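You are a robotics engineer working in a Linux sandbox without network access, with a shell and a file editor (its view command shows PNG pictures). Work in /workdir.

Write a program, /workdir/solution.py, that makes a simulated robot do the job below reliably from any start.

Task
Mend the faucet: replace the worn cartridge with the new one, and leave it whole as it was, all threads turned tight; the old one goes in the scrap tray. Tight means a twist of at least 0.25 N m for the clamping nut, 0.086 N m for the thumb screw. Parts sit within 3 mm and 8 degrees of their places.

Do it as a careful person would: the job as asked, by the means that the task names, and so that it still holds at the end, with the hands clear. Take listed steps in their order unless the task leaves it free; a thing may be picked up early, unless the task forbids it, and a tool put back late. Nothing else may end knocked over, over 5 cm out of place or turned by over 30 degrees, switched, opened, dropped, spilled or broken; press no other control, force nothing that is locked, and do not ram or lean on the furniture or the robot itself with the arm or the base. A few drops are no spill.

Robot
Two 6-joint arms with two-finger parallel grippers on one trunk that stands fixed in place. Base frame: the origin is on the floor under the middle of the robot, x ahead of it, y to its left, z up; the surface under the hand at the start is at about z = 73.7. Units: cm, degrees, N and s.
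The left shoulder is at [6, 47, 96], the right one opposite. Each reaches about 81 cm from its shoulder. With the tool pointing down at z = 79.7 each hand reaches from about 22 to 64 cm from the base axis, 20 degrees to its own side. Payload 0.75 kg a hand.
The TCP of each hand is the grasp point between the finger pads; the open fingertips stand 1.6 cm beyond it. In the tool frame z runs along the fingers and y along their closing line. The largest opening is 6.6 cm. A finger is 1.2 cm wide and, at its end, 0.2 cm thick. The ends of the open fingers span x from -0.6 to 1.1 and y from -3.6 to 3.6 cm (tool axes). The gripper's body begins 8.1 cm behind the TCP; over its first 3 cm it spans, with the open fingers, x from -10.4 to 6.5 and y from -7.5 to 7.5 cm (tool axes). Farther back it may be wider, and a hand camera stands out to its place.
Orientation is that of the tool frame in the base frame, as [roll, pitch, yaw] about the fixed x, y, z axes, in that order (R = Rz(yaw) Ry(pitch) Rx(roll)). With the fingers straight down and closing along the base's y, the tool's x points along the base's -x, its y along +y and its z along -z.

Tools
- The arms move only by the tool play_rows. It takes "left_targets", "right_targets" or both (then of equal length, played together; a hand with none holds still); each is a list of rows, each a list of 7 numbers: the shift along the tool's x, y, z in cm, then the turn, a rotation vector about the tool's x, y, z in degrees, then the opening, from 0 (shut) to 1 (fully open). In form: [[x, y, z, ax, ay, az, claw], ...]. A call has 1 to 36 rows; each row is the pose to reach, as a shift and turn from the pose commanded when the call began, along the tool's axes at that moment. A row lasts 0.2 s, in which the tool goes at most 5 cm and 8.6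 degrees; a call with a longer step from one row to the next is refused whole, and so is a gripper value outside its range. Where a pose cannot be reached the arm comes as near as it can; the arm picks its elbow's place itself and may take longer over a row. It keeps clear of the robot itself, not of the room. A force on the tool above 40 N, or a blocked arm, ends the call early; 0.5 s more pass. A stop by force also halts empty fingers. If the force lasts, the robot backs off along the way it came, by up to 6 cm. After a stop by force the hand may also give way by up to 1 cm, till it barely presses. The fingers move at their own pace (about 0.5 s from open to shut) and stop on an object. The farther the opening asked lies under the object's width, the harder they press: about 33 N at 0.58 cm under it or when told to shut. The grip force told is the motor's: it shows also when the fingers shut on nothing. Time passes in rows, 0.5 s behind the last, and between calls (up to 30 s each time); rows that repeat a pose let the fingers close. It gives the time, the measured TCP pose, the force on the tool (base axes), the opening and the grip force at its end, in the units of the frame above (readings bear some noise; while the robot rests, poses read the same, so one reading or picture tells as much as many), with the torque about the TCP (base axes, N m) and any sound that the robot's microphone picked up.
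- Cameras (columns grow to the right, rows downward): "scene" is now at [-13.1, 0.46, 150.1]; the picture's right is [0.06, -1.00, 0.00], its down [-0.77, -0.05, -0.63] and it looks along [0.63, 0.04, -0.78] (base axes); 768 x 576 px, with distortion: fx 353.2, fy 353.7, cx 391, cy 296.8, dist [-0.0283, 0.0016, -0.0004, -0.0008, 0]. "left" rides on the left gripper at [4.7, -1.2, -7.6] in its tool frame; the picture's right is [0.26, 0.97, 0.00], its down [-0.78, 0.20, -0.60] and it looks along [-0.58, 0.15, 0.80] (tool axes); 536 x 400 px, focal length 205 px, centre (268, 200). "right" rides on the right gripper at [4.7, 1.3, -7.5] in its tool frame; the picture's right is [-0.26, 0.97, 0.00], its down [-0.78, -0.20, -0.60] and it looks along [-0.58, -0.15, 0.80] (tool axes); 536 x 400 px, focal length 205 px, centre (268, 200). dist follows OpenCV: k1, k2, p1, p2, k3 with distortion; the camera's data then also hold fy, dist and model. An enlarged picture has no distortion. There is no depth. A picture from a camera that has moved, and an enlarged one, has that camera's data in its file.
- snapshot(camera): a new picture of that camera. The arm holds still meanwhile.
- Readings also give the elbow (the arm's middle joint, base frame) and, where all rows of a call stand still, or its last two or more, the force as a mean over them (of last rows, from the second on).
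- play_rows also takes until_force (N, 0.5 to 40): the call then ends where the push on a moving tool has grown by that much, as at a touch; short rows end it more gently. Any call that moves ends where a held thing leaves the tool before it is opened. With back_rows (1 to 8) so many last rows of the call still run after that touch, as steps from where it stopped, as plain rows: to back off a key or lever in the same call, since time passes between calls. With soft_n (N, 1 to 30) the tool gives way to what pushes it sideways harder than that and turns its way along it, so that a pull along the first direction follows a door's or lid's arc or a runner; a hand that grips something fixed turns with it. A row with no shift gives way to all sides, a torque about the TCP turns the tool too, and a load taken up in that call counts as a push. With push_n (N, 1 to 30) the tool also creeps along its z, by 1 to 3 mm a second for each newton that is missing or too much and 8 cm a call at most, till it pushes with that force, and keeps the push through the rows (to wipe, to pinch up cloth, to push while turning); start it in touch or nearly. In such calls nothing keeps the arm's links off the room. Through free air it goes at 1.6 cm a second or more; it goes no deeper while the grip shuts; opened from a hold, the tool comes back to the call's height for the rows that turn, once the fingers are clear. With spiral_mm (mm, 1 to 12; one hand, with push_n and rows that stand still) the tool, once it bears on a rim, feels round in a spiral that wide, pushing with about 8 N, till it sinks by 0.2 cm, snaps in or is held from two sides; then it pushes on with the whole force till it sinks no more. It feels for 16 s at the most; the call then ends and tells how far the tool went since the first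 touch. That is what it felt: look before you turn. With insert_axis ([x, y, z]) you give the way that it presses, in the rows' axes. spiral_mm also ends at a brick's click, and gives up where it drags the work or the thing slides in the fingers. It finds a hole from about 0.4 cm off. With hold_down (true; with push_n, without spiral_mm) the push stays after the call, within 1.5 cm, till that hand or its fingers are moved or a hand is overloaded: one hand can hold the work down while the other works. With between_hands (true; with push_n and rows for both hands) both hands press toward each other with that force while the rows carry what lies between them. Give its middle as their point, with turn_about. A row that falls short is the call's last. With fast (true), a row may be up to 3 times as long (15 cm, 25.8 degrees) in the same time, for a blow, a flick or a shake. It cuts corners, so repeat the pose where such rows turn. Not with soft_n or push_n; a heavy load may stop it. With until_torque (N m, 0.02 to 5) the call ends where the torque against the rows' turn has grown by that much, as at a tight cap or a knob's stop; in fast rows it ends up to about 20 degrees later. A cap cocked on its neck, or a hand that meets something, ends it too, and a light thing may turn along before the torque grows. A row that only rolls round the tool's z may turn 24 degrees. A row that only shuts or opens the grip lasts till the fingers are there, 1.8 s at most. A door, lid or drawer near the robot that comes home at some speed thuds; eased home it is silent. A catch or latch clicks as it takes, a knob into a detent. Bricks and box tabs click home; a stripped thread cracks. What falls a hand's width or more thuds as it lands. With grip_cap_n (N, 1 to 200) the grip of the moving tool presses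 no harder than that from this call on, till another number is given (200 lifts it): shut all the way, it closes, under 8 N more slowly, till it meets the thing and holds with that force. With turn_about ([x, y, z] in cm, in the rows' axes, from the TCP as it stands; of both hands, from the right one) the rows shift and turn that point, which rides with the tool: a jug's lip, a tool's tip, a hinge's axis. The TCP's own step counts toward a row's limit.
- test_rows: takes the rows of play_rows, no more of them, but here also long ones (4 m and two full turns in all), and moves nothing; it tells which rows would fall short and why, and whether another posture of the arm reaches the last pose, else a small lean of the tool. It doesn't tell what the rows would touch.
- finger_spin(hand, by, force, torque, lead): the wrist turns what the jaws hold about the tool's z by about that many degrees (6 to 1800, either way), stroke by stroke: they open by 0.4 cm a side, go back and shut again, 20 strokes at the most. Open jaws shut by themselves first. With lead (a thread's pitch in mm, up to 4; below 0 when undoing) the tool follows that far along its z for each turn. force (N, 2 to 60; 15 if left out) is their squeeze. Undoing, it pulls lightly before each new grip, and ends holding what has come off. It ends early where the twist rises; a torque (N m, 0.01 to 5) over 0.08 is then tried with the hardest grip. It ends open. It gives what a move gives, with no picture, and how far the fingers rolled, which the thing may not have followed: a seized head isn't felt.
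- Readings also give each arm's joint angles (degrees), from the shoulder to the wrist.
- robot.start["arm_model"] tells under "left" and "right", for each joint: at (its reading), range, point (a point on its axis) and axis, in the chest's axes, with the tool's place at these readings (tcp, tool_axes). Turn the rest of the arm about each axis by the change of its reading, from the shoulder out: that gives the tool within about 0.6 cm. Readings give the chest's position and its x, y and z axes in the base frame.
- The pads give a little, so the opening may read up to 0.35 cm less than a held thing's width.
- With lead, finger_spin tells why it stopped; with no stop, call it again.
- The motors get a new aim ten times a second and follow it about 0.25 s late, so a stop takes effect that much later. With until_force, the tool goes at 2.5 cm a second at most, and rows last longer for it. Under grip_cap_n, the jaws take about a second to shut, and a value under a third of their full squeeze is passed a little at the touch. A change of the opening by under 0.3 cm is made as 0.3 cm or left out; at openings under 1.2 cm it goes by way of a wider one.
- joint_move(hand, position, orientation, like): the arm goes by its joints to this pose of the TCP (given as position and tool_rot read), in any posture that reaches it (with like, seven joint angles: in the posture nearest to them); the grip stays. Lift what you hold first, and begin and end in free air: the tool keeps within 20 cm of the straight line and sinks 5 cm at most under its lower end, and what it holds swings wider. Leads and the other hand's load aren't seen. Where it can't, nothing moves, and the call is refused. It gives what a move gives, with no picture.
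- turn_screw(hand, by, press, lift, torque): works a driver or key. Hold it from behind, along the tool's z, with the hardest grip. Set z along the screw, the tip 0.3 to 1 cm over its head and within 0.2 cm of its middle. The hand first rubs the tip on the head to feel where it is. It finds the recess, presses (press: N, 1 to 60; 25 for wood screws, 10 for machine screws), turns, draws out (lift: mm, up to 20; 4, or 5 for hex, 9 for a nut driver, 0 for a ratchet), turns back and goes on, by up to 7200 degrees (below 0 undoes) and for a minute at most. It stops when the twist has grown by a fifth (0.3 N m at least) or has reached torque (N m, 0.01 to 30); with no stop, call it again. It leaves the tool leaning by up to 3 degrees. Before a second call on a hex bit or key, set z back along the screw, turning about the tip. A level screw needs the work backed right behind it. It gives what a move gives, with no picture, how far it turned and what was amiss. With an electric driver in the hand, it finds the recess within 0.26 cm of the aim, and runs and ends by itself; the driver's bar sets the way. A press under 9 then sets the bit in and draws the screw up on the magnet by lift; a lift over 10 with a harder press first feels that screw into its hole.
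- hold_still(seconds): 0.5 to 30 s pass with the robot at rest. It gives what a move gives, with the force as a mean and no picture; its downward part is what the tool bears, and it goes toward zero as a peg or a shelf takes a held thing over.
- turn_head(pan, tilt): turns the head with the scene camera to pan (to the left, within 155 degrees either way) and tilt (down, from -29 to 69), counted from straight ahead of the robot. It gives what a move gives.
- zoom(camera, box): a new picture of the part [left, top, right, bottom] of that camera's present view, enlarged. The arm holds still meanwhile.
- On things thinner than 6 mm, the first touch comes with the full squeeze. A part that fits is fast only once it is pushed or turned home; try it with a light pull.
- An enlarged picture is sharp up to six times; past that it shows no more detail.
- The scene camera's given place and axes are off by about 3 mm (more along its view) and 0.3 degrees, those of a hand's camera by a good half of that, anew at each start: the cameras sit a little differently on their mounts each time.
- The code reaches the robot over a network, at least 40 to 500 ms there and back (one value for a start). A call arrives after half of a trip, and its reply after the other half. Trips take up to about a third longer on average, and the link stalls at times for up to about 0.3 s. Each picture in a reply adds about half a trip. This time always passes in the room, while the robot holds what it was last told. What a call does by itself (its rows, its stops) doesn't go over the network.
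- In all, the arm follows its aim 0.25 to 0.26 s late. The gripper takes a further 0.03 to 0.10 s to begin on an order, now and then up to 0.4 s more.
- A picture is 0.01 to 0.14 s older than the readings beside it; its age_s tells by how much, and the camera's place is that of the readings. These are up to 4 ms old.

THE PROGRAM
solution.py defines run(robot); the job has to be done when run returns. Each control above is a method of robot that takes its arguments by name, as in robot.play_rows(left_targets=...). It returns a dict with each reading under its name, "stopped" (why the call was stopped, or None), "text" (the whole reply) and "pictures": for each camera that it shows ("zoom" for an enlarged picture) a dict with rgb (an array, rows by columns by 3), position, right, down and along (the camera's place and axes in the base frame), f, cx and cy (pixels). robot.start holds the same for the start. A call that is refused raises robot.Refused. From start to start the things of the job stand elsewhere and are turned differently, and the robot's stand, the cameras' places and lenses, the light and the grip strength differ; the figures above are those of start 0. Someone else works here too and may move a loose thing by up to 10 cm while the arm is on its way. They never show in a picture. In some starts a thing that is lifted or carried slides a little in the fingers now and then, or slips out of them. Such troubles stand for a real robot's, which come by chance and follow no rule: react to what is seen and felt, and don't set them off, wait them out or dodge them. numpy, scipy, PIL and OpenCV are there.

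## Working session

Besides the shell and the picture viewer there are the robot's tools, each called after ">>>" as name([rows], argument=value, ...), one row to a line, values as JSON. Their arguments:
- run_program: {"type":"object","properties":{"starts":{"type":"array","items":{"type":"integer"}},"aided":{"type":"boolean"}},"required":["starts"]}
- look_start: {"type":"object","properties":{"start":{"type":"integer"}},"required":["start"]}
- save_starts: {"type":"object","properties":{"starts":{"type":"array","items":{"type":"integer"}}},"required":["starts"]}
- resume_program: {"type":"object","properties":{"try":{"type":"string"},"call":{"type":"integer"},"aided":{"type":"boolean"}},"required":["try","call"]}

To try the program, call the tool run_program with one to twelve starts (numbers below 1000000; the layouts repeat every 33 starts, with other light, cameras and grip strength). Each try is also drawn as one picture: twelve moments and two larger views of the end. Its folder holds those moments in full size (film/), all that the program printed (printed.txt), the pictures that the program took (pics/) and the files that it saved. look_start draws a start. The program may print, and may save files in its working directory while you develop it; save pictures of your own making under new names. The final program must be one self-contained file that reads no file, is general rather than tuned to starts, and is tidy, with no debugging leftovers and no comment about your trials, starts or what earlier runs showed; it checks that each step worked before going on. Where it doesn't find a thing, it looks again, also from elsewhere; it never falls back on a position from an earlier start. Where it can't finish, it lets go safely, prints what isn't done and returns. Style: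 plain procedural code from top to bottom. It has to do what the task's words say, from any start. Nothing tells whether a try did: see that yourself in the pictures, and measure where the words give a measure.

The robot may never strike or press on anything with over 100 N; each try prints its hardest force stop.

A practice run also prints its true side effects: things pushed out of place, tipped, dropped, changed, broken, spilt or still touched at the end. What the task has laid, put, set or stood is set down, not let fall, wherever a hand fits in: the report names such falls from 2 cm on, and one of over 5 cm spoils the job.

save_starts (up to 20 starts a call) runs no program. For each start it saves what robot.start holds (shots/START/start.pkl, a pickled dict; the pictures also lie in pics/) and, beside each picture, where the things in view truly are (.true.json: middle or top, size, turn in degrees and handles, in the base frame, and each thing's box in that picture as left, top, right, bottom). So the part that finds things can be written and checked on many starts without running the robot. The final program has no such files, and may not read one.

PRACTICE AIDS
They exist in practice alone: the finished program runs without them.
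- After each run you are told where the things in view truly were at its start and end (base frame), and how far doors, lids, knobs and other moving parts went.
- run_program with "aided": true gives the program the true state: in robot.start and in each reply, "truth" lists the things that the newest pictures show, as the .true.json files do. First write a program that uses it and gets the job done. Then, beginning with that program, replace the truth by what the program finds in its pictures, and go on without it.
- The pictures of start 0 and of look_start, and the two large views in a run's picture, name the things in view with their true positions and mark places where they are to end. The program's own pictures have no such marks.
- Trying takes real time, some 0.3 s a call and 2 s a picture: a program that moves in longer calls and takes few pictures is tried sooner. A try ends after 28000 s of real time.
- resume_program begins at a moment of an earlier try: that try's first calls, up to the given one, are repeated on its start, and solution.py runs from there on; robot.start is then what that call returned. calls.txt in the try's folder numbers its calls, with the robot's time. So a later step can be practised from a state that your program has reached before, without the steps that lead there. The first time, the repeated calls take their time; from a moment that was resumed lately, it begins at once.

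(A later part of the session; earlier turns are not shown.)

```bash
cd /workdir && cat src/h_steps.py
```

```text
def locate_tray(job):
    near = job.faucet[:3, 3] - [0, 20, 0] if job.tray is None else job.tray[:3, 3]
    for view in look_around(job, near):
        tray = find_tray(job, view)
        if tray is not None:
            job.tray = tray
            return
    raise Stuck("the scrap tray isn't to be found")


def forget(job, name):
    if name in job.loose:
        job.last_seen = job.loose.pop(name)[:3, 3]


def look_for(job, name, views):
    """Tells whether a loose thing was found in one of these views."""
    for view in views:
        pose = find_part(job, view, name)
        if pose is not None:
            job.loose[name] = levelled(pose, TIP.get(name, 1.2) + 1)
            print("located", name, pose[:3, 3], "tilt", tilt_of(pose)); tr(TRUE_NAME[name])  # dev
            return True
    return False


def locate_block(job):
    return "block" in job.loose or look_for(job, "block", islice(look_around(job, apply(job.faucet, [-15, 20, 0])), 5))


def locate(job, name):
    """Find a part that is in no known place: back on the faucet if it fell there, or else lying about."""
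    if fell_on_faucet(job):
        park(job, job.worker)
        error = seat_error(job, name)
        if error and error[0] < CAUGHT[name]:
            mount(job, name, error[0])
            return
    if name == "screw":
        job.loose.pop("block", None)
        locate_block(job)
    if not look_for(job, name, look_around(job, job.last_seen)):
        raise Stuck(f"the {name} isn't to be found")


# ---------------------------------------------------------------- handling the parts

ENTRY = {"new cartridge": 1.96, "nut": 2.1, "dome": 2.8, "lever": 1.95, "screw": 1.2}  # over its seat, a part meets a narrow fit
CAUGHT = {"worn cartridge": 1.3, "new cartridge": 1.3, "nut": 0.75, "dome": 0.8, "lever": 0.7, "screw": 0.6}  # under this height it has entered that fit
SEATED = {"new cartridge": 0.55, "nut": 0.8, "dome": 0.35, "lever": 0.38, "screw": 0.6}  # and under this it is in place
PUSHES = {"new cartridge": (0, 3, 6, 9, 12, 16), "dome": (0, 4, 8, 12, 16, 20), "lever": (0, 2, 4)}
STANDS_UP = {"worn cartridge": 20, "new cartridge": 20, "nut": 40, "dome": 30, "lever": 40, "screw": 0}  # let go at less tilt, it stands
PITCH = {"nut": 0.15, "screw": 0.07}
THREAD_TURNS = 3.3
TIGHT = {"nut": 0.25, "screw": 0.086}  # N m
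FEELING_LEAN = 15  # when the hand leans more, the joints' friction blurs the twist that it feels, and the slipping grip has to set it


def mount(job, name, height):
    job.mounted[name] = height
    if name == "lever" and job.screw_in_lever:
        job.mounted["screw"] = max(height, THREAD_TURNS * PITCH["screw"])


def unmount(job, name):
    if name in ("lever", "screw"):
        job.screw_in_lever = name == "lever" and "screw" in job.mounted
    for part in list(job.mounted)[list(job.mounted).index(name):]:
        del job.mounted[part]


def height_over(arm, pose):
    return (tool_pose(arm) @ arm.hold - pose)[2, 3]


def clear_of_faucet(job, arm, place, gap):
    """The tool's pose that holds its part straight over this place, with this gap to the faucet's top."""
    return raised(place, faucet_top(job) + gap - points_of(SHAPE[arm.held], place)[:, 2].min()) @ inverse(arm.hold)


def grasp(arm, name, pose, force=200):
    """Shut the fingers on a part; where they catch on something wider under it, try a little higher."""
    start, arm.sought = tool_pose(arm), name
    width = width_in(name, inverse(pose) @ start)
    for height in (0, 0.25, 0.5):
        if height:
            settle(arm, raised(start, height), 0.1)
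        set_grip(arm, 0, force)
        show(arm, "grasp " + name)  # dev
        excess = arm.width - width + 0.1
        if abs(excess) < (0.4 if tilt_of(pose) < 30 else 0.65):
            arm.held, arm.hold, arm.span, arm.sought = name, inverse(tool_pose(arm)) @ pose, width, None
            return
        set_grip(arm, max(open_width(width), min(arm.width + 0.6, FULL_WIDTH)))
        if excess < 0:
            break
    raise Mishap(f"the fingers didn't get hold of the {name}")


def release(arm):
    move(arm, tool_pose(arm), push=0)
    set_grip(arm, open_width(arm.span))
    arm.held = None


def light_step(arm):
    """How far past a touch the hand may be sent down for it to bear on with some 6 N."""
    return float(np.clip(6 * np.radians(leverage(arm, arm.angles) ** 2 / STIFFNESS).sum(), 0.25, 0.7))


def work_down(arm, target, twist, push=0):
    """Let the held part down by one step toward the target, twisting it to and fro; gives how far it sank."""
    before = height_over(arm, target)
    goal = raised(target, before - light_step(arm))
    path = between(tool_pose(arm), goal @ inverse(arm.hold), 0.3, 5)
    if twist:
        path += [goal @ upright(0, twist * a) @ inverse(arm.hold) for a in (0.6, 1, 0.4, -0.4, -1, -0.4, 0.4, 0.7, 0, -0.5, 0)]
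    follow(arm, path, push)
    print("      down", twist, push, (tool_pose(arm) @ arm.hold - target)[:3, 3], arm.robot.last[arm.side + "_force"], TRUTH.get(TRUE_NAME[arm.held], {}).get("centre"))  # dev
    return before - height_over(arm, target)


def lower(arm, target, floor, twist=0):
    """Let the held part down till it bears on something or is only floor cm over the target."""
    while height_over(arm, target) > floor:
        if work_down(arm, target, 0) < 0.3 * light_step(arm) and (not twist or work_down(arm, target, twist) < 0.12):
            break


def over_faucet(job, name, grip):
    """The pose of a grip on a mounted part, raised till the fingertips are clear of the faucet's top."""
    place = place_on_faucet(job, name)
    return raised(place @ grip, max(faucet_top(job) + 1.2 - place[2, 3] - TIP[name], 2))


def reach_mounted(job, arm, name, grip):
    above, goal = over_faucet(job, name, grip), place_on_faucet(job, name) @ grip
    take_turn(job, arm)
    set_grip(arm, FULL_WIDTH)
    travel(job, arm, above)
    sight(job, arm)
    set_grip(arm, open_width(WIDTH[name] + (1.2 if name == "screw" else 0)))
    settle(arm, above, 0.2)
    arm.sought = name
    move(arm, goal, 1.0)
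    settle(arm, goal, 0.12)


def swivel(arm, place, name, lean, last, push=None):
    """Swing the hand round a part's axis to this yaw."""
    middle = heading_to(arm, place[:3, 3]) - yaw_of(place)
    first = middle + wrap(yaw_of(inverse(place) @ tool_pose(arm)) + 180 - middle)
    count = int(abs(last - first) / (8 if lean else 20 if push is None else 15)) + 1
    follow(arm, [place @ grip_on(name, yaw, lean) for yaw in np.linspace(first, last, count + 1)[1:]], push)


def comes_free(arm, pull):
    """Try the held part with a pull."""
    before = tool_pose(arm)
    move(arm, raised(before, 0.7), 0.3, push=-pull)
    show(arm, "pulled %d %.2f" % (pull, (tool_pose(arm) - before)[2, 3])); tr(TRUE_NAME[arm.held])  # dev
    return (tool_pose(arm) - before)[2, 3] > 0.3


def unscrew(job, arm, name):
    """Undo a thread stroke by stroke, unless it is undone already."""
    turns = job.mounted.get(name, np.inf) / PITCH[name]
    if turns > THREAD_TURNS - 0.01:
        return
    lean, low, high = plan_strokes(job, arm, name)
    print("strokes", name, lean, low, high)  # dev
    reach_mounted(job, arm, name, grip_on(name, low, lean))
    while True:
        grasp(arm, name, place_on_faucet(job, name))
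        turns += (high - low) / 360
        job.mounted[name] = min(turns, THREAD_TURNS) * PITCH[name]
        place = place_on_faucet(job, name)
        swivel(arm, place, name, lean, high, 0)
        show(arm, "turned %.2f" % turns); tr(TRUE_NAME[name])  # dev
        release(arm)
        if turns > THREAD_TURNS:
            break
        swivel(arm, place, name, lean, low)
        settle(arm, place @ grip_on(name, low, lean), 0.15)
    move(arm, over_faucet(job, name, grip_on(name, high, lean)), 1.0)


def take_off(job, name, goals=None):
    """Free a part and draw it straight up off the faucet, if possible with a grip that can take it on to one of the goals."""
    thread = "screw" if name == "lever" and "screw" in job.mounted else name
    if thread in PITCH:
        unscrew(job, job.worker, thread)
    place, arms = place_on_faucet(job, name), job.arms.values() if name == "screw" else [job.worker]
    plan = goals and plan_grip(job, arms, name, place, goals) or plan_grip(job, [job.worker], name, place)
    if not plan:
        raise Stuck(f"the {name} is out of reach")
    arm, grip = plan
    reach_mounted(job, arm, name, grip)
    grasp(arm, name, place)
    if not any(comes_free(arm, pull) for pull in range(1, 7 if name in ("nut", "lever", "screw") else 27, 5)):
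        job.mounted[thread] = 0.0
        raise Mishap(f"the {name} doesn't come off")
    unmount(job, name)
    place = upright(place[:3, 3], yaw_of(tool_pose(arm) @ arm.hold))
    for pull in (0, 0, 0, 5, 10, 15):
        if height_over(arm, place) < 1.5:
            move(arm, raised(place, height_over(arm, place) + 1.2) @ inverse(arm.hold), 0.4, push=-pull)
    move(arm, clear_of_faucet(job, arm, place, 1.2), 0.6, push=0)
    check_hold(job, arm)
    tr(TRUE_NAME[name])  # dev


def set_down(job, arm, target):
    name = arm.held
    travel(job, arm, raised(target, 3.5) @ inverse(arm.hold))
    check_hold(job, arm)
    if within_tray(job, target[:3, 3], 0) and not tray_is_there(job, hand_view(arm)):
        locate_tray(job)
        if not within_tray(job, target[:3, 3], 3):
            raise Mishap("the scrap tray has been moved")
    move(arm, raised(target, 0.9) @ inverse(arm.hold), 0.8)
    lower(arm, target, -2)
    pose = tool_pose(arm) @ arm.hold
    print("set down", name, pose[:3, 3], "over", height_over(arm, target), "tilt", tilt_of(pose)); tr(TRUE_NAME[name])  # dev
    if abs(height_over(arm, target)) > 1.3:
        job.bare &= np.linalg.norm(GRID[..., :2] - target[:2, 3], axis=2) > 4
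        raise Mishap(f"the {name} finds no footing there")
    release(arm)
    job.loose[name] = pose if tilt_of(target) > 45 else upright([*pose[:2, 3], points_of(SHAPE[name], pose)[:, 2].min()], yaw_of(pose))
    move(arm, raised(tool_pose(arm), 4), 1.0)
    return True


def lay_down(job, arm, toward, suits=lambda spot: True):
    """Set the held part down on bare table, as near to upright as the grip allows, and if possible in a pose that suits."""
    for tilt in (*range(0, STANDS_UP[arm.held], 9), 90, 110, 180):
        spots = free_spots(job, arm, toward, tilt)
        for first in spots:
            set_down(job, arm, first if suits(first) else next(filter(suits, islice(spots, 90)), first))
            return
    raise Stuck(f"there is no room for the {arm.held}")


def confirm(job, arm, name, span):
    """Have the hand's camera make sure of a loose thing's place."""
    expected = job.loose[name]
    if not look_at_loose(job, arm, name, span):
        forget(job, name)
        raise Mishap(f"the {name} is no longer where it was")
    if length((job.loose[name] - expected)[:2, 3]) > 2.5 or length(turn_of(inverse(expected) @ job.loose[name])) > 25:
        raise Mishap(f"the {name} lies otherwise than it seemed")


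def pick_up(job, arm, name, grip):
    take_turn(job, arm)
    set_grip(arm, FULL_WIDTH)
    travel(job, arm, raised(job.loose[name] @ grip, 5.5))
    confirm(job, arm, name, 70)
    set_grip(arm, open_width(width_in(name, grip)))
    settle(arm, raised(job.loose[name] @ grip, 4), 0.25)
    move(arm, raised(job.loose[name] @ grip, 0.5), 1.0)
    confirm(job, arm, name, 30)
    settle(arm, job.loose[name] @ grip, 0.12)
    grasp(arm, name, job.loose[name])
    del job.loose[name]
    move(arm, raised(tool_pose(arm), 3), 0.5, push=0)
    check_hold(job, arm)
    tr(TRUE_NAME[name])  # dev


def insert(job, arm, target):
    """Bring the held part down from over its target, feeling round in a spiral if need be; tells whether it has entered its fit."""
    name = arm.held
    for attempt in range(12):
        aside = frame(0.13 * np.sqrt(max(attempt - 1, 0)) * turn([0, 0, 137.5 * attempt])[0]) @ target
        settle(arm, raised(aside, ENTRY[name] + 0.45) @ inverse(arm.hold))
        lower(arm, aside, 0.15, 10 if name in ROUND else 6)
        print("   insert", name, attempt, "%.2f" % height_over(arm, target)); tr(TRUE_NAME[name])  # dev
        if height_over(arm, target) < CAUGHT[name]:
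            return True
        move(arm, raised(aside, ENTRY[name] + 0.45) @ inverse(arm.hold), 0.5, push=0)
        check_hold(job, arm)
    print(f"The {name} doesn't go in; it will be taken anew.")
    tell("[%d] NO FIT %s" % (len(LOG) + BASE, name))  # dev
    return False


def stand_in_block(job, arm, target):
    """Stand the held screw in the hole of the drilled block; tells whether it went in."""
    within = inverse(job.loose["block"]) @ target
    travel(job, arm, raised(target, 4.5) @ inverse(arm.hold))
    check_hold(job, arm)
    confirm(job, arm, "block", 70)
    settle(arm, raised(job.loose["block"] @ within, 2) @ inverse(arm.hold), 0.2)
    confirm(job, arm, "block", 30)
    target = job.loose["block"] @ within
    if not insert(job, arm, target):
        return False
    release(arm)
    job.loose["screw"] = target
    move(arm, raised(tool_pose(arm), 4), 1.0)
    tr("thumb screw", "drilled block")  # dev
    return True


def put_on(job, arm, target):
    """Fit the held part and press it home, the dome till it snaps on; tells whether it went in."""
    name, arm.snapped = arm.held, False
    travel(job, arm, clear_of_faucet(job, arm, target, 1.0))
    check_hold(job, arm)
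    settle(arm, clear_of_faucet(job, arm, target, 0.6), 0.15)
    if not insert(job, arm, target):
        return False
    for push in PUSHES.get(name, ()):
        work_down(arm, target, 5, push)
        if height_over(arm, target) < (-0.6 if name == "dome" else 0.1) or arm.snapped and push:
            break
    release(arm)
    mount(job, name, THREAD_TURNS * PITCH.get(name, 0))
    tr(TRUE_NAME[name])  # dev
    move(arm, raised(tool_pose(arm), 3), 1.0)
    return True


def twist_of(arm):
    """The torque that the wrist's last joint puts on the held part about the vertical, clockwise."""
    axis = tool_pose(arm)[:3, 2]
    readings = [arm.torque] + [note(arm, arm.robot.hold_still(seconds=0.5))[arm.side + "_torque"] for _ in range(2)]
    return float(np.mean(readings, axis=0) @ axis / axis[2])


def pull_tight(job, arm, name, lean, first, last):
    """One stroke in small steps, with a grip that slips at about twice the twist asked for; tells whether that twist was felt."""
    place, (step, force) = seat_of(job, name), {"nut": (2.5, 27), "screw": (5, 32)}[name]
    swivel(arm, place, name, lean, first - step)
    idle, twist = twist_of(arm), 0
    grasp(arm, name, place, force)
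    for yaw in np.arange(first - step, last + step, -step)[:12]:
        swivel(arm, place, name, lean, yaw - step, 0)
        twist = max(twist, twist_of(arm) - idle)
        show(arm, "tight idle %.3f twist %.3f lag %s" % (idle, twist, TRACE[-1][4] - TRACE[-1][5])); tr(TRUE_NAME[name])  # dev
        if twist > 1.8 * TIGHT[name] and lean < FEELING_LEAN:
            break
    release(arm)
    return twist > 1.3 * TIGHT[name]


def screw_in(job, arm, name):
    """Run a thread down with a light grip that slips once it is home, then pull it tight; tells whether it got tight."""
    lean, low, high = plan_strokes(job, arm, name)
    print("strokes", name, lean, low, high)  # dev
    reach_mounted(job, arm, name, grip_on(name, high, lean))
    angle_left, pulls = 360 * job.mounted[name] / PITCH[name] + (0 if lean < FEELING_LEAN else 60), 0
    while pulls < 8:
        place = place_on_faucet(job, name)
        if angle_left > 0:
            stroke = min(angle_left, high - low)
            grasp(arm, name, place, 12 if pulls < 2 else 22)
            swivel(arm, place, name, lean, high - stroke, 3)
            show(arm, "in %.0f lag %s" % (angle_left, (TRACE[-1][4] - TRACE[-1][5]))); tr(TRUE_NAME[name])  # dev
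            angle_left -= stroke
            job.mounted[name] = angle_left / 360 * PITCH[name]
            release(arm)
        elif pull_tight(job, arm, name, lean, high, low) or (lean >= FEELING_LEAN and pulls):
            break
        else:
            angle_left, pulls = 90, pulls + 1
        swivel(arm, place, name, lean, high)
        settle(arm, place @ grip_on(name, high, lean), 0.15)
    move(arm, raised(tool_pose(arm), 2), 1.0)
    return pulls < 8
```

```bash
cd /workdir && cat src/c_fit.py src/e_look.py
```

```text
# ---------------------------------------------------------------- fitting shapes to pictures

def camera_pose(picture):
    axes = np.column_stack([picture["right"], picture["down"], picture["along"]])
    return frame(picture["position"], Rotation.from_matrix(axes).as_matrix())


def project(picture, points):
    return points[..., :2] / np.maximum(points[..., 2:], 0.5) * picture["f"] + [picture["cx"], picture["cy"]]


def tones(picture, blur):
    """The picture on a log scale, where contrast doesn't depend on the light."""
    if ("tones", blur) not in picture:
        picture["tones", blur] = np.log(cv2.GaussianBlur(np.asarray(picture["rgb"], np.float32), (0, 0), blur) + 25)
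    return picture["tones", blur]


def sample(image, pixels):
    flat = np.asarray(pixels, np.float32).reshape(-1, 2)
    padded = np.resize(flat, (len(flat) // 1000 + 1, 1000, 2))
    values = cv2.remap(image, padded, None, cv2.INTER_LINEAR, borderMode=cv2.BORDER_REPLICATE)
    return values.reshape(-1, *image.shape[2:])[:len(flat)].reshape(*pixels.shape[:-1], *image.shape[2:])


def hidden(points, bodies):
    """Which of these points lie behind or in the bodies, given as (shape, pose); all in the camera's frame."""
    result = np.zeros(len(points), bool)
    for shape, pose in bodies:
        back = inverse(pose)
        eye, rays = back[:3, 3], points @ back[:3, :3].T
        for piece in shape:
            if piece["planes"] is not None:
                normals = piece["planes"][:, :3]
                rate = rays @ normals.T + 1e-12
                crossing = -(normals @ eye + piece["planes"][:, 3] + 0.02) / rate
                enters = np.where(rate < 0, crossing, 0).max(axis=1)
                leaves = np.where(rate > 0, crossing, 1).min(axis=1)
                result |= np.maximum(enters, 0) < np.minimum(leaves, 1)
    return result


def outline(picture, shape, pose, covers=()):
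    """The visible points on a shape's edges and silhouettes, each with its tangent, in the shape's frame."""
    eye = inverse(pose)[:3, 3]
    edges = []
    for piece in shape:
        edges.append(piece["edges"])
        for (r0, z0), (r1, z1) in zip(piece["profile"], piece["profile"][1:]):
            cosine = ((z1 - z0) * r0 + (r0 - r1) * (z0 - eye[2])) / ((z1 - z0) * np.hypot(*eye[:2]) + 1e-9)
            if abs(cosine) < 1:
                for a in np.arctan2(eye[1], eye[0]) + np.arccos(cosine) * np.array([-1, 1]):
                    c, s = np.cos(a), np.sin(a)
                    edges.append(segment([r0 * c, r0 * s, z0], [r1 * c, r1 * s, z1], piece["gap"]))
    edges = np.vstack(edges)
    points = apply(pose, edges[:, :3])
    pixels = project(picture, points)
    inside = (points[:, 2] > 1) & (pixels > 3).all(axis=1) & (pixels < np.array(picture["rgb"].shape[1::-1]) - 4).all(axis=1)
    return edges[inside & ~hidden(points, [(shape, pose), *covers])]


def edge_pixels(picture, edges, pose):
    pixels = project(picture, apply(pose, edges[:, :3]))
    along = project(picture, apply(pose, edges[:, :3] + 0.01 * edges[:, 3:])) - pixels
    along /= np.linalg.norm(along, axis=1, keepdims=True) + 1e-12
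    return pixels - 0.5, along[:, ::-1] * [1, -1]


def edge_candidates(picture, pixels, normals, reach):
    """Where along each normal the picture has an edge (pixels), and how clear it is (0 to 1)."""
    steps = np.arange(-reach - 2, reach + 3)
    lines = pixels[:, None] + normals[:, None] * steps[None, :, None]
    aside = (normals[:, ::-1] * [1, -1])[:, None]
    colours = np.exp(np.mean([sample(tones(picture, 0.8), lines + k * aside) for k in (-3, -1.5, 0, 1.5, 3)], axis=0))
    slope = np.linalg.norm(colours[:, 2:] - colours[:, :-2], axis=2)
    before, here, after = slope[:, :-2], slope[:, 1:-1], slope[:, 2:]
    peak = (here > before) & (here >= after)
    offsets = steps[2:-2] + np.where(peak, 0.5 * (before - after) / np.minimum(before - 2 * here + after, -1e-6), 0)
    contrast = (here / colours[:, 2:-2].mean(axis=2)) ** 2
    return offsets, np.where(peak, contrast / (contrast + 0.12 ** 2), 0)


def fit(picture, shape, pose, slack, covers=(), reach=8.0, pivot=(0, 0, 0), prior=None):
    """Refine a shape's pose in the camera's frame by its edges.

    slack tells how far the pose may lie from the prior: shifts along and turns about the shape's axes at the pivot.
    Gives the pose and the share of the visible edges that the picture bears out.
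    """
    prior = pose if prior is None else prior
    centre = frame(pivot)
    stiffness = 1 / np.r_[slack[:3], np.radians(slack[3:])] ** 2
    support = 0.0
    for width in np.geomspace(max(reach / 2, 1.0), 1.0, 5):
        edges = outline(picture, shape, pose, covers)
        if len(edges) < 12:
            return pose, 0.0
        anchors, normals = edge_pixels(picture, edges, pose)
        offsets, clarity = edge_candidates(picture, anchors, normals, int(2.5 * width + 1))
        rows = np.arange(len(edges))
        for _ in range(4):
            points = apply(pose, edges[:, :3])
            gaps = offsets - ((project(picture, points) - 0.5 - anchors) * normals).sum(axis=1)[:, None]
            likely = clarity * np.exp(-0.5 * (gaps / width) ** 2)
            best = likely.argmax(axis=1)
            gap, support = gaps[rows, best], float(likely[rows, best].mean())
            weight = likely[rows, best] / (2 * width) ** 2
            pull = np.column_stack([normals, -(normals * points[:, :2]).sum(axis=1) / points[:, 2]]) * picture["f"] / points[:, 2:]
            pull = pull @ pose[:3, :3]
            jacobian = np.hstack([pull, np.cross(edges[:, :3] - pivot, pull)])
            away = inverse(prior @ centre) @ pose @ centre
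            away = np.r_[away[:3, 3], np.radians(turn_of(away))]
            step = np.linalg.solve(jacobian.T * weight @ jacobian + np.diag(stiffness), jacobian.T @ (weight * gap) - stiffness * away)
            pose = pose @ centre @ frame(step[:3], turn(np.degrees(step[3:]))) @ inverse(centre)
    return pose, support


def edge_map(picture, blur):
    """How clear an edge each pixel has, for each of eight directions of its normal."""
    if ("edges", blur) not in picture:
        image = tones(picture, blur)
        dx, dy = (cv2.Sobel(image, cv2.CV_32F, i, 1 - i) * blur / 4 for i in (1, 0))
        xx, xy, yy = (dx * dx).sum(axis=2), (dx * dy).sum(axis=2), (dy * dy).sum(axis=2)
        layers = []
        for a in np.arange(8) * np.pi / 8:
            power = np.maximum((xx - yy) * np.float32(np.cos(2 * a)) + xy * np.float32(2 * np.sin(2 * a)), 0)
            layers.append(np.pad((power / (xx + yy + 0.1 ** 2))[1:-1, 1:-1] ** 2, 1))
        picture["edges", blur] = np.array(layers)
    return picture["edges", blur]


def slide(picture, shape, poses, span, covers=(), blur=2.0):
    """Slide each pose's outline up to span pixels over the picture; gives (score, pose at its best place), best first."""
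    layers = edge_map(picture, blur)
    shifts = np.arange(-int(span / blur), int(span / blur) + 1) * int(blur)
    found = []
    for pose in poses:
        edges = outline(picture, shape, pose, covers)
        if len(edges) < 12:
            continue
        pixels, normals = edge_pixels(picture, edges[::1 + len(edges) // 250], pose)
        layer = np.round(np.arctan2(normals[:, 1], normals[:, 0]) * 8 / np.pi).astype(int) % 8
        columns = np.clip(np.round(pixels[:, :1]).astype(int) + shifts, 0, layers.shape[2] - 1)
        rows = np.clip(np.round(pixels[:, 1:]).astype(int) + shifts, 0, layers.shape[1] - 1)
        scores = layers[layer[:, None, None], rows[:, :, None], columns[:, None, :]].mean(axis=0)
        row, column = np.unravel_index(scores.argmax(), scores.shape)
        middle = pixels.mean(axis=0) - [picture["cx"], picture["cy"]]
        a, b = np.r_[middle, picture["f"]], np.r_[middle + shifts[[column, row]], picture["f"]]
        axis = np.cross(a, b)
        swing = turn(axis / (length(axis) + 1e-9) * np.degrees(np.arctan2(length(axis), a @ b)))
        found.append((float(scores.max()), frame(axes=swing) @ pose))
    return sorted(found, key=lambda item: -item[0])


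def search(picture, shape, poses, span, slack, covers=(), pivot=(0, 0, 0), keep=3):
    """The best fit near any of these poses, and its support."""
    fits = []
    for _, pose in slide(picture, shape, poses, span, covers)[:keep]:
        rough = fit(picture, shape, pose, slack, covers, 6, pivot)[0]
        fits.append(fit(picture, shape, rough, slack, covers, 3, pivot, pose))
    return max(fits, key=lambda item: item[1], default=(poses[0], 0.0))


# ---------------------------------------------------------------- looking with a hand's camera

ERROR_SIZES = np.array([1, 0.7, 0.7, 3, 3, 2, 0.4, 0.4, 0.4, 0.2, 0.2, 0.15, 0.2, 0.2, 0.2])


def hand_picture(arm):
    return arm.robot.snapshot(camera=arm.side)["pictures"][arm.side]


def seen_from(arm, pose):
    return inverse(tool_pose(arm) @ arm.camera) @ pose


def finger_cover(arm):
    return finger_shape(arm.width), inverse(arm.camera)


def shape_of(job, name):
    """A part's shape, with the screw where that rides in the lever."""
    return SHAPE[name] + (lifted(SHAPE["screw"], 2.41) if name == "lever" and job.screw_in_lever else [])


def hand_covers(job, arm):
    return [finger_cover(arm)] + ([(shape_of(job, arm.held), inverse(arm.camera) @ arm.hold)] if arm.held else [])


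def sight(job, arm, picture=None):
    """Tell from the faucet in the hand's picture where the hand truly is, and correct the arm's errors by that."""
    picture = picture or hand_picture(arm)
    covers = hand_covers(job, arm)
    doubt = (-4, 0, 4) if len(arm.sightings) < 2 else (0,)
    guesses = [seen_from(arm, turned(job.faucet, [x, y, z], tool_pose(arm)[:3, 3])) for x in doubt for y in doubt for z in doubt]
    pose, support = search(picture, faucet_shape(job.mounted), guesses, 20, [1, 1, 1, 5, 5, 5], covers, (0, 0, 15))
    if support < 0.52:
        print("   sight failed %.2f" % support)  # dev
        return False
    arm.sightings.append((arm.angles, pose @ frame(UP * 17)))

    def misses(errors):
        camera, result = frame(errors[9:12], turn(errors[12:])) @ arm.mount, [errors / ERROR_SIZES / 2]
        for angles, seen in arm.sightings:
            gap = inverse(raised(job.faucet, 17)) @ true_pose(arm, angles, errors) @ camera @ seen
            result.append(np.r_[gap[:3, 3] / 0.08, turn_of(gap) / 0.4] * 15 / length(seen[:3, 3]))
        return np.hstack(result)

    before = misses(arm.errors)[-6:] * [.08, .08, .08, .4, .4, .4]  # dev
    arm.errors = least_squares(misses, arm.errors, loss="soft_l1", x_scale=ERROR_SIZES, max_nfev=25, ftol=1e-4).x
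    arm.camera = frame(arm.errors[9:12], turn(arm.errors[12:])) @ arm.mount
    print("   sight %.2f" % support, before, misses(arm.errors)[-6:] * [.08, .08, .08, .4, .4, .4])  # dev
    return True


def close_up(robot, camera, view, points, margin):
    """An enlarged picture of these points, given in the frame of a camera whose whole picture is like view."""
    pixels, size = project(view, points), np.array(view["rgb"].shape[1::-1])
    half = size * np.clip(((np.ptp(pixels, axis=0) + 2 * margin) / size).max(), 1 / 6, 1) / 2
    middle = np.clip((pixels.min(axis=0) + pixels.max(axis=0)) / 2, half, size - half)
    return robot.zoom(camera=camera, box=np.round(np.r_[middle - half, middle + half]).astype(int).tolist())["pictures"]["zoom"]


def hand_close_up(arm, shape, pose, margin):
    return close_up(arm.robot, arm.side, arm.view, points_of(shape, pose), margin)


def slack_in(pose, shifts, turns):
    """Slacks along and about the outer axes, taken over to the axes of this pose."""
    return np.sqrt(np.square([shifts, turns]) @ pose[:3, :3] ** 2).ravel()


def check_hold(job, arm):
    """Measure anew how the held part lies in the fingers, in which it may have slid."""
    shape, centre = shape_of(job, arm.held), apply(inverse(arm.hold), [0, 0, 1])
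    covers = [finger_cover(arm), (STAND, seen_from(arm, job.faucet))]
    picture = hand_close_up(arm, shape, inverse(arm.camera) @ arm.hold, 35)
    for span in (12, 36):
        guesses = [inverse(arm.camera) @ turned(arm.hold, [0, a, 0], [0, 0, 1]) for a in range(-span, span + 1, 6)]
        pose, support = search(picture, shape, guesses, 2 * span, slack_in(arm.hold, [0.3, 0.15, 0.3], [1.5, 5, 3]), covers, centre)
        print("   hold %s %.2f" % (arm.held, support), (arm.camera @ pose)[:3, 3], "change", (arm.camera @ pose - arm.hold)[:3, 3], turn_of(arm.camera @ pose @ inverse(arm.hold)))  # dev
        keep(picture, shape, pose, covers, "hold %.2f" % support)  # dev
        if support > 0.4:
            arm.hold = arm.camera @ pose
            return


def look_at_loose(job, arm, name, span):
    """Measure anew where a part lies; tells whether it was seen near its known place."""
    shape, known, height = shape_of(job, name), job.loose[name], TIP.get(name, 1.2) + 1
    standing = tilt_of(known) < 1
    rolls = (0,) if name in ROUND else (0, -10, 10) if standing else range(-45, 46, 15)
    guesses = [seen_from(arm, turned(known @ upright(0, roll), UP * yaw, apply(known, UP * height)))
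               for roll in rolls for yaw in ((0,) if standing else (0, -10, 10))]
    covers = hand_covers(job, arm) + [(other, seen_from(arm, pose)) for other, pose in known_things(job) if pose is not known]
    picture = hand_close_up(arm, shape, guesses[0], 40)
    slack = slack_in(known, [1, 1, 0.5], [1.5, 1.5, 10] if standing else [10, 10, 10])
    pose, support = search(picture, shape, guesses, span, slack, covers, UP * height)
    keep(picture, shape, pose, covers, "loose %.2f" % support)  # dev
    pose = tool_pose(arm) @ arm.camera @ pose
    print("   loose %s %.2f" % (name, support), pose[:3, 3], "change", (pose - job.loose[name])[:3, 3], turn_of(pose @ inverse(job.loose[name])))  # dev
    if support > 0.35:
        job.loose[name] = levelled(pose, height)
    return support > 0.35
```

```bash
cd /workdir && cat src/f_find.py; cat dev/x22.py; cat dev/mk.py
```

```text
# ---------------------------------------------------------------- finding things on the table

ROUGH_LEVEL = 73.7
CELL = 0.5
GRID = np.dstack([*np.meshgrid(np.arange(12, 80, CELL), np.arange(-70, 80, CELL), indexing="ij"), np.zeros((136, 300))])


def at_places(cells, places):
    return sample(cells.astype(np.float32), ((places - GRID[0, 0]) / CELL)[..., 1::-1])


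def pan_to(place):
    return float(np.degrees(np.arctan2(place[1], place[0] + 15)))


def scene_view(job, pan):
    """A view is a picture with its camera's name and pose, and the whole picture that it was cut from."""
    job.robot.turn_head(pan=pan, tilt=55)
    whole = job.robot.snapshot(camera="scene")["pictures"]["scene"]
    field = apply(upright(whole["position"] * [1, 1, 0], pan), [[x, y, ROUGH_LEVEL] for x in (35, 85) for y in (-50, 50)])
    picture = close_up(job.robot, "scene", whole, apply(inverse(camera_pose(whole)), field), 0)
    return SimpleNamespace(name="scene", picture=picture, camera=camera_pose(picture), whole=whole)


def hand_view(arm):
    picture = hand_picture(arm)
    return SimpleNamespace(name=arm.side, picture=picture, camera=tool_pose(arm) @ arm.camera, whole=picture)


def known_things(job):
    things = [(PLINTH, np.eye(4)), (faucet_shape(job.mounted), job.faucet), (TRAY, job.tray), (LEAFLET, job.leaflet)]
    return [thing for thing in things if thing[1] is not None] + [(shape_of(job, name), pose) for name, pose in job.loose.items()]


def covers_in(job, view):
    covers = [(shape, inverse(view.camera) @ pose) for shape, pose in known_things(job)]
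    return covers + (hand_covers(job, job.arms[view.name]) if view.name in job.arms else [])


def top_view(view, level, covers):
    """The log colour that the view shows at each cell of the grid on this level, and whether it sees that cell."""
    rgb = np.asarray(view.picture["rgb"], np.float32)
    clear = np.pad(np.ones(np.array(rgb.shape[:2]) - 2, np.uint8), 1)
    for shape, pose in covers:
        for piece in shape:
            corners = apply(pose, np.vstack([piece["corners"], piece["edges"][:, :3]]))
            if (corners[:, 2] > 0).sum() > 2:
                cv2.fillConvexPoly(clear, cv2.convexHull(project(view.picture, corners[corners[:, 2] > 0]).astype(np.int32)), 0)
    points = apply(inverse(view.camera), GRID + UP * level)
    pixels = project(view.picture, points) - 0.5
    seen = (sample(cv2.erode(clear, np.ones((5, 5))), pixels) > 0) & (points[..., 2] > 3)
    return np.log(sample(cv2.GaussianBlur(rgb, (0, 0), 1.2), pixels) + 5), seen


def hues_against(colours, background):
    """Redness and blueness of each cell, against the usual hue of the background cells."""
    hues = colours[..., ::2] - colours[..., 1:2]
    return hues - np.median(hues[background], axis=0) if background.any() else hues * 0


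def rectangles(vote, half, count):
    """The best places for a rectangle with positive votes within it and negative ones round it, as (score, pose)."""
    offsets = np.dstack(np.meshgrid(*[np.arange(-30, 31) * CELL] * 2, indexing="ij"))
    scores = []
    for yaw in range(0, 180, 5):
        outside = (abs(offsets @ turn([0, 0, yaw])[:2, :2]) - half).max(axis=2)
        inner, border = (cv2.filter2D(vote.astype(np.float32), -1, mask / (outside < 0).sum()) for mask in (outside < 0, abs(outside - 0.8) < 0.8))
        scores.append(np.where(inner > 0.18, inner - border, 0))
    yaws, scores = np.argmax(scores, axis=0) * 5, np.max(scores, axis=0)
    peaks = np.argwhere((scores == ndimage.maximum_filter(scores, 21)) & (scores > 0.25))
    return sorted([(scores[i, j], upright(GRID[i, j], yaws[i, j])) for i, j in peaks], key=lambda item: -item[0])[:count]


def slab_places(job, view):
    """Places where something like the stand's dark slab lies on the green table."""
    colours, seen = top_view(view, ROUGH_LEVEL + 5.5, covers_in(job, view))
    green = seen & (colours[..., 1] - colours[..., 0] > 0.1) & (colours[..., 1] - colours[..., 2] > -0.12) & (np.linalg.norm(GRID, axis=2) < 60)
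    if not green.any():
        return []
    redness, shade = hues_against(colours, green)[..., 0], colours[..., 1] - np.median(colours[green][:, 1])
    slab = (abs(redness - 0.43) < 0.24) & (abs(shade + 0.55) < 0.65)
    return [raised(pose, ROUGH_LEVEL) for _, pose in rectangles(seen * np.where(slab, 1, np.where(redness < 0.15, -1, -0.3)), (8, 10.3), 6)]


def find_faucet(job, view):
    shape, back = faucet_shape(job.mounted), inverse(view.camera)
    for rough in slab_places(job, view):
        picture = close_up(job.robot, view.name, view.whole, points_of(shape, back @ rough), 22)
        fits = []
        for side in (0, 90, 180, 270):
            guesses = [back @ rough @ upright(UP * height, side + yaw) for height in (-1, 1) for yaw in range(-22, 23, 2)]
            fits.append(search(picture, shape, guesses, 80, [3, 3, 3, 0.3, 0.3, 5], [(PLINTH, back)], (0, 0, 8), 2))
        levers = [fit(picture, SHAPE["lever"], pose @ frame(UP * SEAT["lever"]), [0.1, 0.1, 0.1, 1, 1, 1], reach=3)[1] for pose, _ in fits]
        pose, support = fits[np.argmax(np.add(levers, [2 * support for _, support in fits]))]
        keep(picture, shape, pose, [], "faucet %.2f" % support); print("faucet", np.array([f[1] for f in fits]), np.array(levers))  # dev
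        if support > 0.45:
            pose = view.camera @ pose
            return upright(apply(pose, UP * 8) - UP * 8, yaw_of(pose))
    return None


def on_level(view, pose, point, level):
    """A pose moved along the line of sight till this point of it lies on the level."""
    ray = point - view.camera[:3, 3]
    return frame(ray * (level - point[2]) / ray[2]) @ pose


def find_leaflet(job, view):
    faucet = inverse(view.camera) @ job.faucet
    poses = [faucet @ upright([x, y, 0], yaw) for x in (12, 20, 28) for y in range(-30, 31, 10) for yaw in range(-24, 25, 2)]
    pose, support = search(view.picture, LEAFLET, poses, 40, [5, 5, 5, 1, 1, 3], covers_in(job, view))
    pose = view.camera @ pose
    print("leaflet %.2f" % support)  # dev
    return on_level(view, upright(pose[:3, 3], yaw_of(pose)), pose[:3, 3], job.faucet[2, 3]) if support > 0.5 else None


def map_table(job, view):
    """Where the view shows bare table, and points round whatever else lies on it."""
    colours, seen = top_view(view, job.faucet[2, 3], covers_in(job, view))
    usual = job.bare if job.bare is not None else np.linalg.norm(GRID[..., :2] - job.faucet[:2, 3], axis=2) < 28
    alike = np.linalg.norm(hues_against(colours, seen & usual), axis=2) < 0.17
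    bare = ndimage.binary_opening(ndimage.median_filter(seen & alike, 3), iterations=2)
    other = ndimage.binary_opening(seen & ~bare, iterations=3)
    return bare, GRID[other & ndimage.binary_dilation(bare)] + UP * (job.faucet[2, 3] + 2.3)


def tray_votes(job, view):
    """For each cell: 1 where the view shows the tray's red, -1 where it shows the table."""
    colours, seen = top_view(view, job.faucet[2, 3] + 1.5, [cover for cover in covers_in(job, view) if cover[0] is not TRAY])
    red = seen & (colours[..., 0] - colours[..., 1] > 0.7) & (colours[..., 1] - colours[..., 2] < 0.35)
    return 1.0 * red - (seen & (np.linalg.norm(hues_against(colours, seen & job.bare & ~red), axis=2) < 0.2) & ~red)


def find_tray(job, view):
    for score, pose in rectangles(tray_votes(job, view) * table_area(job), (6.7, 5.2), 1):
        print("tray %.2f" % score, pose[:2, 3], yaw_of(pose))  # dev
        return raised(pose, job.faucet[2, 3])
    return None


def within_tray(job, points, margin):
    return (abs(apply(inverse(job.tray), points)[..., :2]) < np.array([6.5, 5]) - margin).all(axis=-1)


def tray_is_there(job, view):
    votes = tray_votes(job, view)[within_tray(job, GRID, 1)]
    print("tray votes", (votes < 0).sum(), (votes > 0).sum(), len(votes))  # dev
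    return (votes < 0).sum() <= 0.12 * (votes > 0).sum()


def table_area(job):
    """The cells over the table, with the strip that the robot's plinth hides from its head."""
    cells = np.argwhere(job.bare)
    hull = cv2.convexHull(np.vstack([cells, cells[cells[:, 0] < cells[:, 0].min() + 4] - [16, 0]])[:, ::-1].astype(np.int32))
    return cv2.fillConvexPoly(np.zeros(job.bare.shape, np.uint8), hull, 1) > 0


def odd_spots(job, view, name):
    """Places on the table, the stand and the tray where something small stands out, as (how much, place)."""
    spots, covers = [], covers_in(job, view)
    high_covers = [([piece for piece in shape if not any(piece is low for low in STAND[:3] + TRAY)], pose) for shape, pose in covers]
    for pose, height, half in ((job.faucet, 0, None), (job.faucet, 6.13, (7.5, 10)), (job.tray, 0.4, (6.5, 5))):
        level = pose[2, 3] + height
        colours, seen = top_view(view, level + 1.2, high_covers if half else covers)
        if half:
            area = seen = seen & (abs(apply(inverse(pose), GRID)[..., :2]) < np.array(half) - 0.5).all(axis=2)
            hues = hues_against(colours, seen)
            odd = colours[..., 1] - (np.median(colours[seen][:, 1]) if seen.any() else 0) > 0.4
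        else:
            area, hues = table_area(job), hues_against(colours, seen & job.bare)
            odd = np.linalg.norm(hues, axis=2) > 0.2
        mask = (seen & (hues[..., 1] > 0.3 if name == "new cartridge" else odd)).astype(np.float32)
        peaks = ndimage.gaussian_filter(mask, 2.2) - 1.3 * ndimage.gaussian_filter(mask, 7)
        found = np.argwhere((peaks == ndimage.maximum_filter(peaks, 9)) & (peaks > 0.05) & area)
        spots += [(peaks[i, j], GRID[i, j] + UP * level) for i, j in found]
    return spots


def resting_poses(name, place):
    """The poses in which a part can rest with its bulk over this place."""
    poses = []
    for tip, roll in RESTS[name]:
        for yaw in (0,) if name in ROUND and tip != 90 else range(0, 360, 15):
            pose = frame(axes=turn([0, 0, yaw]) @ turn([0, tip, 0]) @ turn([0, 0, roll]))
            poses.append(frame(place - [*apply(pose, UP * 1.5)[:2], points_of(SHAPE[name], pose)[:, 2].min()]) @ pose)
    return poses


def perched_poses(job, name):
    """The poses in which a part can have come to rest on the faucet, short of its seat."""
    tips = [np.eye(3)] + [turn(15 * turn([0, 0, way])[0]) for way in range(0, 360, 45)]
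    yaws = (0,) if name in ROUND else range(0, 360, 15)
    return [seat_of(job, name) @ frame(UP * height, tip) @ upright(0, yaw) for height in (1, 2.5, 4, 5.5) for tip in tips for yaw in yaws]


def match_part(job, view, name, poses):
    back = inverse(view.camera)
    poses, covers = [back @ pose for pose in poses], covers_in(job, view)
    picture = close_up(job.robot, view.name, view.whole, np.vstack([points_of(SHAPE[name], pose) for pose in poses]), 20)
    pose, support = search(picture, SHAPE[name], poses, 56, [1, 1, 1, 3, 3, 8], covers, (0, 0, 1.5), 6)
    support *= min(1, 0.3 + len(outline(picture, SHAPE[name], pose, covers)) / (len(outline(picture, SHAPE[name], pose)) + 1))
    keep(picture, SHAPE[name], pose, covers, "%s %.2f" % (name, support)); print("   match", name, "%.2f" % support, (view.camera @ pose)[:3, 3])  # dev
    return view.camera @ pose, support


def find_part(job, view, name):
    """The pose of a loose part in this view, or None."""
    spots = sorted(odd_spots(job, view, name), key=lambda spot: length((spot[1] - job.last_seen)[:2]) / 150 - spot[0])
    print("   spots", [(round(float(a), 2), b) for a, b in spots[:8]])  # dev
    choices = [resting_poses(name, place) for _, place in spots[:8]]
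    if name in SEAT and fell_on_faucet(job):
        choices.append(perched_poses(job, name))
    if name == "screw" and "block" in job.loose:
        choices.append(block_goals(job)[:1])
    best = (None, 0.48)
    for poses in choices:
        best = max(best, match_part(job, view, name, poses), key=lambda item: item[1])
        if best[1] > 0.6:
            break
    return best[0]


def fell_on_faucet(job):
    return length((job.last_seen - job.faucet[:3, 3])[:2]) < 7


def seat_error(job, name):
    """By how much the head sees a part stand over its seat on the faucet and turned from it; None where it isn't seen there."""
    view = scene_view(job, pan_to(job.faucet[:3, 3]))
    faucet, others = inverse(view.camera) @ job.faucet, {part: height for part, height in job.mounted.items() if part != name}
    picture = close_up(job.robot, "scene", view.whole, apply(faucet, [UP * 2, UP * 23]), 10)
    covers = [(faucet_shape({**others, name: 0})[len(STAND):], faucet)]
    faucet = search(picture, STAND, [faucet], 24, [1, 1, 1, 0.3, 0.3, 0.5], covers, (0, 0, 10))[0]
    covers = [(faucet_shape(others), faucet)]
    fits = [fit(picture, SHAPE[name], faucet @ upright(UP * (SEAT[name] + height), yaw), [0.05, 0.05, 0.3, 1.5, 1.5, 4], covers, 4)
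            for height in np.arange(0, 3.1, 0.2) for yaw in ((-10, -5, 0, 5, 10) if name == "lever" else (0,))]
    fits += [fit(picture, SHAPE[name], pose @ frame(axes=turn([x, y, 0])), [0.08, 0.08, 0.3, 1.5, 1.5, 4], covers, 4)
             for pose, _ in sorted(fits, key=lambda item: -item[1])[:4] for x in (-3, 0, 3) for y in (-3, 0, 3)]
    pose, support = max(fits, key=lambda item: item[1])
    keep(picture, SHAPE[name], pose, covers, "seat %.2f" % support)  # dev
    pose = inverse(faucet) @ pose
    print("   seat", name, "%.2f" % support, pose[:3, 3] - UP * SEAT[name], turn_of(pose), np.array([f[1] for f in fits][:16])); tr(TRUE_NAME[name])  # dev
    return (pose[2, 3] - SEAT[name], yaw_of(pose)) if support > 0.36 else None
def main(robot):
    job = new_job(robot); JOB[:] = [job]
    for arm in job.arms.values(): swing_to(arm, rest_pose(arm))
    s0 = np.array(TRUTH['thumb screw']['centre'])
    persist(job, survey, 'new cartridge')
    tell('block', len(LOG), job.loose['block'][:3, 3] if 'block' in job.loose else None)
    def st(ref):
        s = TRUTH['thumb screw']; n = sum('insert screw' in l for l in OUT[st.n:]); st.n = len(OUT)
        return '(%d,%d,%d)/%d x%d' % (*np.round((np.array(s['centre']) - ref) * 10), s['tilt'], n)
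    st.n = 0; res = []
    try:
        for k in range(4):
            persist(job, stow, 'screw')
            if 'screw' in job.mounted: tell('riding'); break
            res.append('B' + st(TRUTH['drilled block']['centre']))
            persist(job, install, 'screw')
            res.append('F' + st(s0))
            if len(LOG) > 400: break
    finally: tell(*res)
"""python3 dev/mk.py dev/xN.py [try call]  -> solution.py"""
import sys,glob,pickle,base64
src=''.join(open(f).read() for f in sorted(glob.glob('/workdir/src/*.py')))
src=src.replace('def run(robot):','def real_run(robot):')
src+=open('/workdir/dev/wrap.py').read()
if len(sys.argv)>2:
    c=int(sys.argv[3]); src+='BASE=%d\nSTATE=%r\n'%(c,base64.b64encode(pickle.load(open('/workdir/runs/%s/check.pkl'%sys.argv[2],'rb'))[c]))
else: src+='BASE=0\n'
src+=open('/workdir/dev/common.py').read()+open(sys.argv[1]).read()
open('/workdir/solution.py','w').write(src)
compile(src,'s','exec')
```

```bash
cd /workdir && cat dev/wrap.py dev/common.py dev/x8.py dev/x11.py; cat dev/all.py dev/fits.py; ls runs | tail -15
```

```text
# ================= dev wrapper
import pickle, time, base64, traceback
np.set_printoptions(precision=2, suppress=True, linewidth=200)
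JOB = []; LOG = []; TRACE = []; TRUTH = {}; CHECK = {}
import builtins
OUT = []
def print(*a): OUT.append(' '.join(str(x) for x in a))
def tell(*a): print(*a); builtins.print(*a)
class Logged:
    def __init__(s, robot):
        s._r = robot; s.start = robot.start; s.Refused = robot.Refused; s.last = robot.start
        for t in robot.start.get('truth') or []: TRUTH[t['name']] = t
    def __getattr__(s, name):
        def f(**kw):
            r = getattr(s._r, name)(**kw)
            for t in r.get('truth') or []: TRUTH[t['name']] = t
            if 'left_position' in r: s.last = r
            LOG.append((name, kw, {k: v for k, v in r.items() if k != 'pictures'}, {c: {k: v for k, v in p.items() if k != 'rgb'} for c, p in r.get('pictures', {}).items()}))
            if r.get('stopped') or 'heard' in r.get('text', ''):
                print('   [%d] %s' % (len(LOG) + BASE, name), (r.get('stopped') or '')[:90], [l for l in r['text'].split('\n') if 'heard' in l])
            return r
        return f
def tr(*names):
    for n in names:
        t = TRUTH.get(n)
        if t: print('     true', n, t['centre'], t.get('yaw'), t.get('tilt'), t.get('foot_top_z'))
def show(arm, tag=''):
    r = arm.robot.last; T = tool_pose(arm)
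    print('[%d]' % (len(LOG) + BASE), tag, 't', r['t'], T[:3, 3], 'z', T[:3, 2][:2] * 57.3, 'yaw %.1f' % wrap(yaw_of(T) + 180), 'F', r.get(arm.side + '_mean force', r[arm.side + '_force']), 'T', r[arm.side + '_torque'], 'w', arm.width, r[arm.side + '_grasp_force'])
FITS = []
def keep(p, shape, pose, covers, tag):
    e = outline(p, shape, pose, covers)
    FITS.append((len(LOG), tag, project(p, apply(pose, e[:, :3])).astype(np.float32), pose))
def checkpoint(job, tag=''):
    arms = job.arms.values(); rob = job.robot
    for a in [job, *arms]: a.robot = None
    views = [a.view for a in arms]
    for a in arms: a.view = None
    CHECK[len(LOG) + BASE] = pickle.dumps(job)
    for a, v in zip(arms, views): a.view = v
    for a in [job, *arms]: a.robot = rob
    print('== checkpoint', len(LOG) + BASE, tag)
def restore(robot):
    job = pickle.loads(base64.b64decode(STATE))
    for a in [job, *job.arms.values()]: a.robot = robot
    for a in job.arms.values(): a.view = dict(rgb=np.zeros((400, 536, 3)), f=205, cx=268, cy=200)
    return job
def run(robot):
    LOG.clear(); OUT.clear(); TRACE.clear(); TRUTH.clear(); CHECK.clear(); FITS.clear(); t0 = time.time()
    try: main(Logged(robot))
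    except Exception: tell(traceback.format_exc()[-900:])
    finally:
        pickle.dump(LOG, open('log.pkl', 'wb')); pickle.dump(FITS, open('fits.pkl', 'wb')); pickle.dump(TRACE, open('trace.pkl', 'wb')); pickle.dump(CHECK, open('check.pkl', 'wb'))
        open('dev.txt', 'w').write('\n'.join(OUT) + '\n')
        tell('calls', len(LOG), 'pictures', sum(len(l[3]) for l in LOG), 'real %.0f s' % (time.time() - t0))
TRUE_NAME = {'block': 'drilled block', 'screw': 'thumb screw', 'lever': 'faucet lever', 'dome': 'dome shroud', 'nut': 'clamping nut', 'worn cartridge': 'worn cartridge', 'new cartridge': 'new cartridge'}
def true_faucet():
    d = TRUTH['dome shroud']
    return upright([*d['centre'][:2], d['foot_top_z'][0] - 13.4], d['yaw'] + 90)
def true_loose(n):
    d = TRUTH[n]
    return upright([*d['centre'][:2], d['foot_top_z'][0]], d['yaw'] + 90)
def main(robot):
    real_run(robot)

def main(robot):
    rng = np.random.default_rng(int(abs(robot.start['left_position'][0] * 1000 + robot.start['right_position'][1] * 7777)) + SEED)
    real = Logged.__getattr__(robot, 'play_rows'); S = dict(n=0, armed=None, seen=set())
    def play_rows(**kw):
        job = JOB[0]; side = 'left' if 'left_targets' in kw else 'right'; arm = job.arms[side]; rows = kw[side + '_targets']
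        if arm.held and arm.held not in job.mounted and kw.get('fast'):
            if job.done not in S['seen']:
                S['seen'].add(job.done); S['armed'] = int(rng.integers(3, 42)) if rng.random() < 0.5 else None
            if S['armed'] is not None:
                k = S['armed']
                if k >= len(rows): S['armed'] -= len(rows)
                else:
                    S['armed'] = None
                    rows = [list(r) for r in rows[:k + 3]]
                    for r in rows[k:]: r[6] = min((WIDTH[arm.held] + 0.8) / 6.6, 1)
                    real(fast=True, **{side + '_targets': rows})
                    real(**{side + '_targets': [[0, 0, -2.5, 0, 0, 0, rows[-1][6]]] * 2})
                    r = real(**{side + '_targets': [[0, 0, 0, 0, 0, 0, 0]] * 4})
                    t = TRUTH.get(TRUE_NAME[arm.held], {})
                    tell('DROP', arm.held, np.round(r[side + '_position']), '->', t.get('centre'), t.get('tilt'))
                    return dict(r, stopped='left')
        return real(**kw)
    robot.play_rows = play_rows
    real_run(robot)
SEED = 0
import glob,sys
sys.path.insert(0,'/workdir/dev')
TRACE=[]
for f in sorted(glob.glob('/workdir/src/*.py')): exec(compile(open(f).read(),f,'exec'))
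from dl import load,rgb
from truth import truth,start
import pickle,time,os
from mont import mont
def draw(p,items,scale=2,gain=1.3):
    im=cv2.resize(cv2.convertScaleAbs(p['rgb'][:,:,::-1],alpha=gain),None,fx=scale,fy=scale,interpolation=cv2.INTER_CUBIC)
    for shape,pose,covers,col in items:
        e=outline(p,shape,pose,covers)
        for u in project(p,apply(pose,e[:,:3])): cv2.circle(im,tuple(int(round(x*16)) for x in (u*scale-.5)),14,col,-1,cv2.LINE_AA,4)
    return im
def sheet(ims,out,cols=3,width=640):
    ims=[cv2.resize(i,(width,int(width*.75)),interpolation=cv2.INTER_AREA) for i in ims]
    while len(ims)%cols: ims.append(ims[0]*0)
    cv2.imwrite(out,np.vstack([np.hstack(ims[i:i+cols]) for i in range(0,len(ims),cols)]))
def label(im,t): cv2.putText(im,t,(5,22),0,.7,(0,255,255),2); return im
def readpose(r,h): return frame(r[h+'_position'],Rotation.from_euler('xyz',r[h+'_tool_rot'],degrees=True).as_matrix())
"""python3 dev/fits.py run [filter] [first] [count] -> tmp/a.png"""
exec(open('/workdir/dev/all.py').read())
run=sys.argv[1]; P={p['call']:p for p in load(run).values()}; ims=[]
import re
Fs=[f for f in pickle.load(open(f'/workdir/runs/{run}/fits.pkl','rb')) if re.search(sys.argv[2] if len(sys.argv)>2 else '','%d %s'%f[:2])]
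a=int(sys.argv[3]) if len(sys.argv)>3 else 0; n=int(sys.argv[4]) if len(sys.argv)>4 else 12
for c,tag,U,pose in Fs[a:][:n]:
    c=max(k for k in P if k<=c)
    im=cv2.convertScaleAbs(cv2.imread(P[c]['file']),alpha=1.3); im=cv2.resize(im,None,fx=2,fy=2)
    for u in U: cv2.circle(im,tuple(int(round(x*16)) for x in (u*2-.5)),22,(0,255,0),-1,cv2.LINE_AA,4)
    cv2.putText(im,'%d %s'%(c,tag),(5,40),0,1.4,(0,255,255),3); ims.append(im)
print(len(Fs)); sheet(ims,'/workdir/tmp/a.png',min(4,len(ims)),440 if len(ims)>3 else 600)
046_start41
046_start42
046_start48
046_start58
047_start26
047_start39
047_start42
048_start24
048_start26
048_start28
048_start37
048_start39
048_start4
048_start42
048_start48
```

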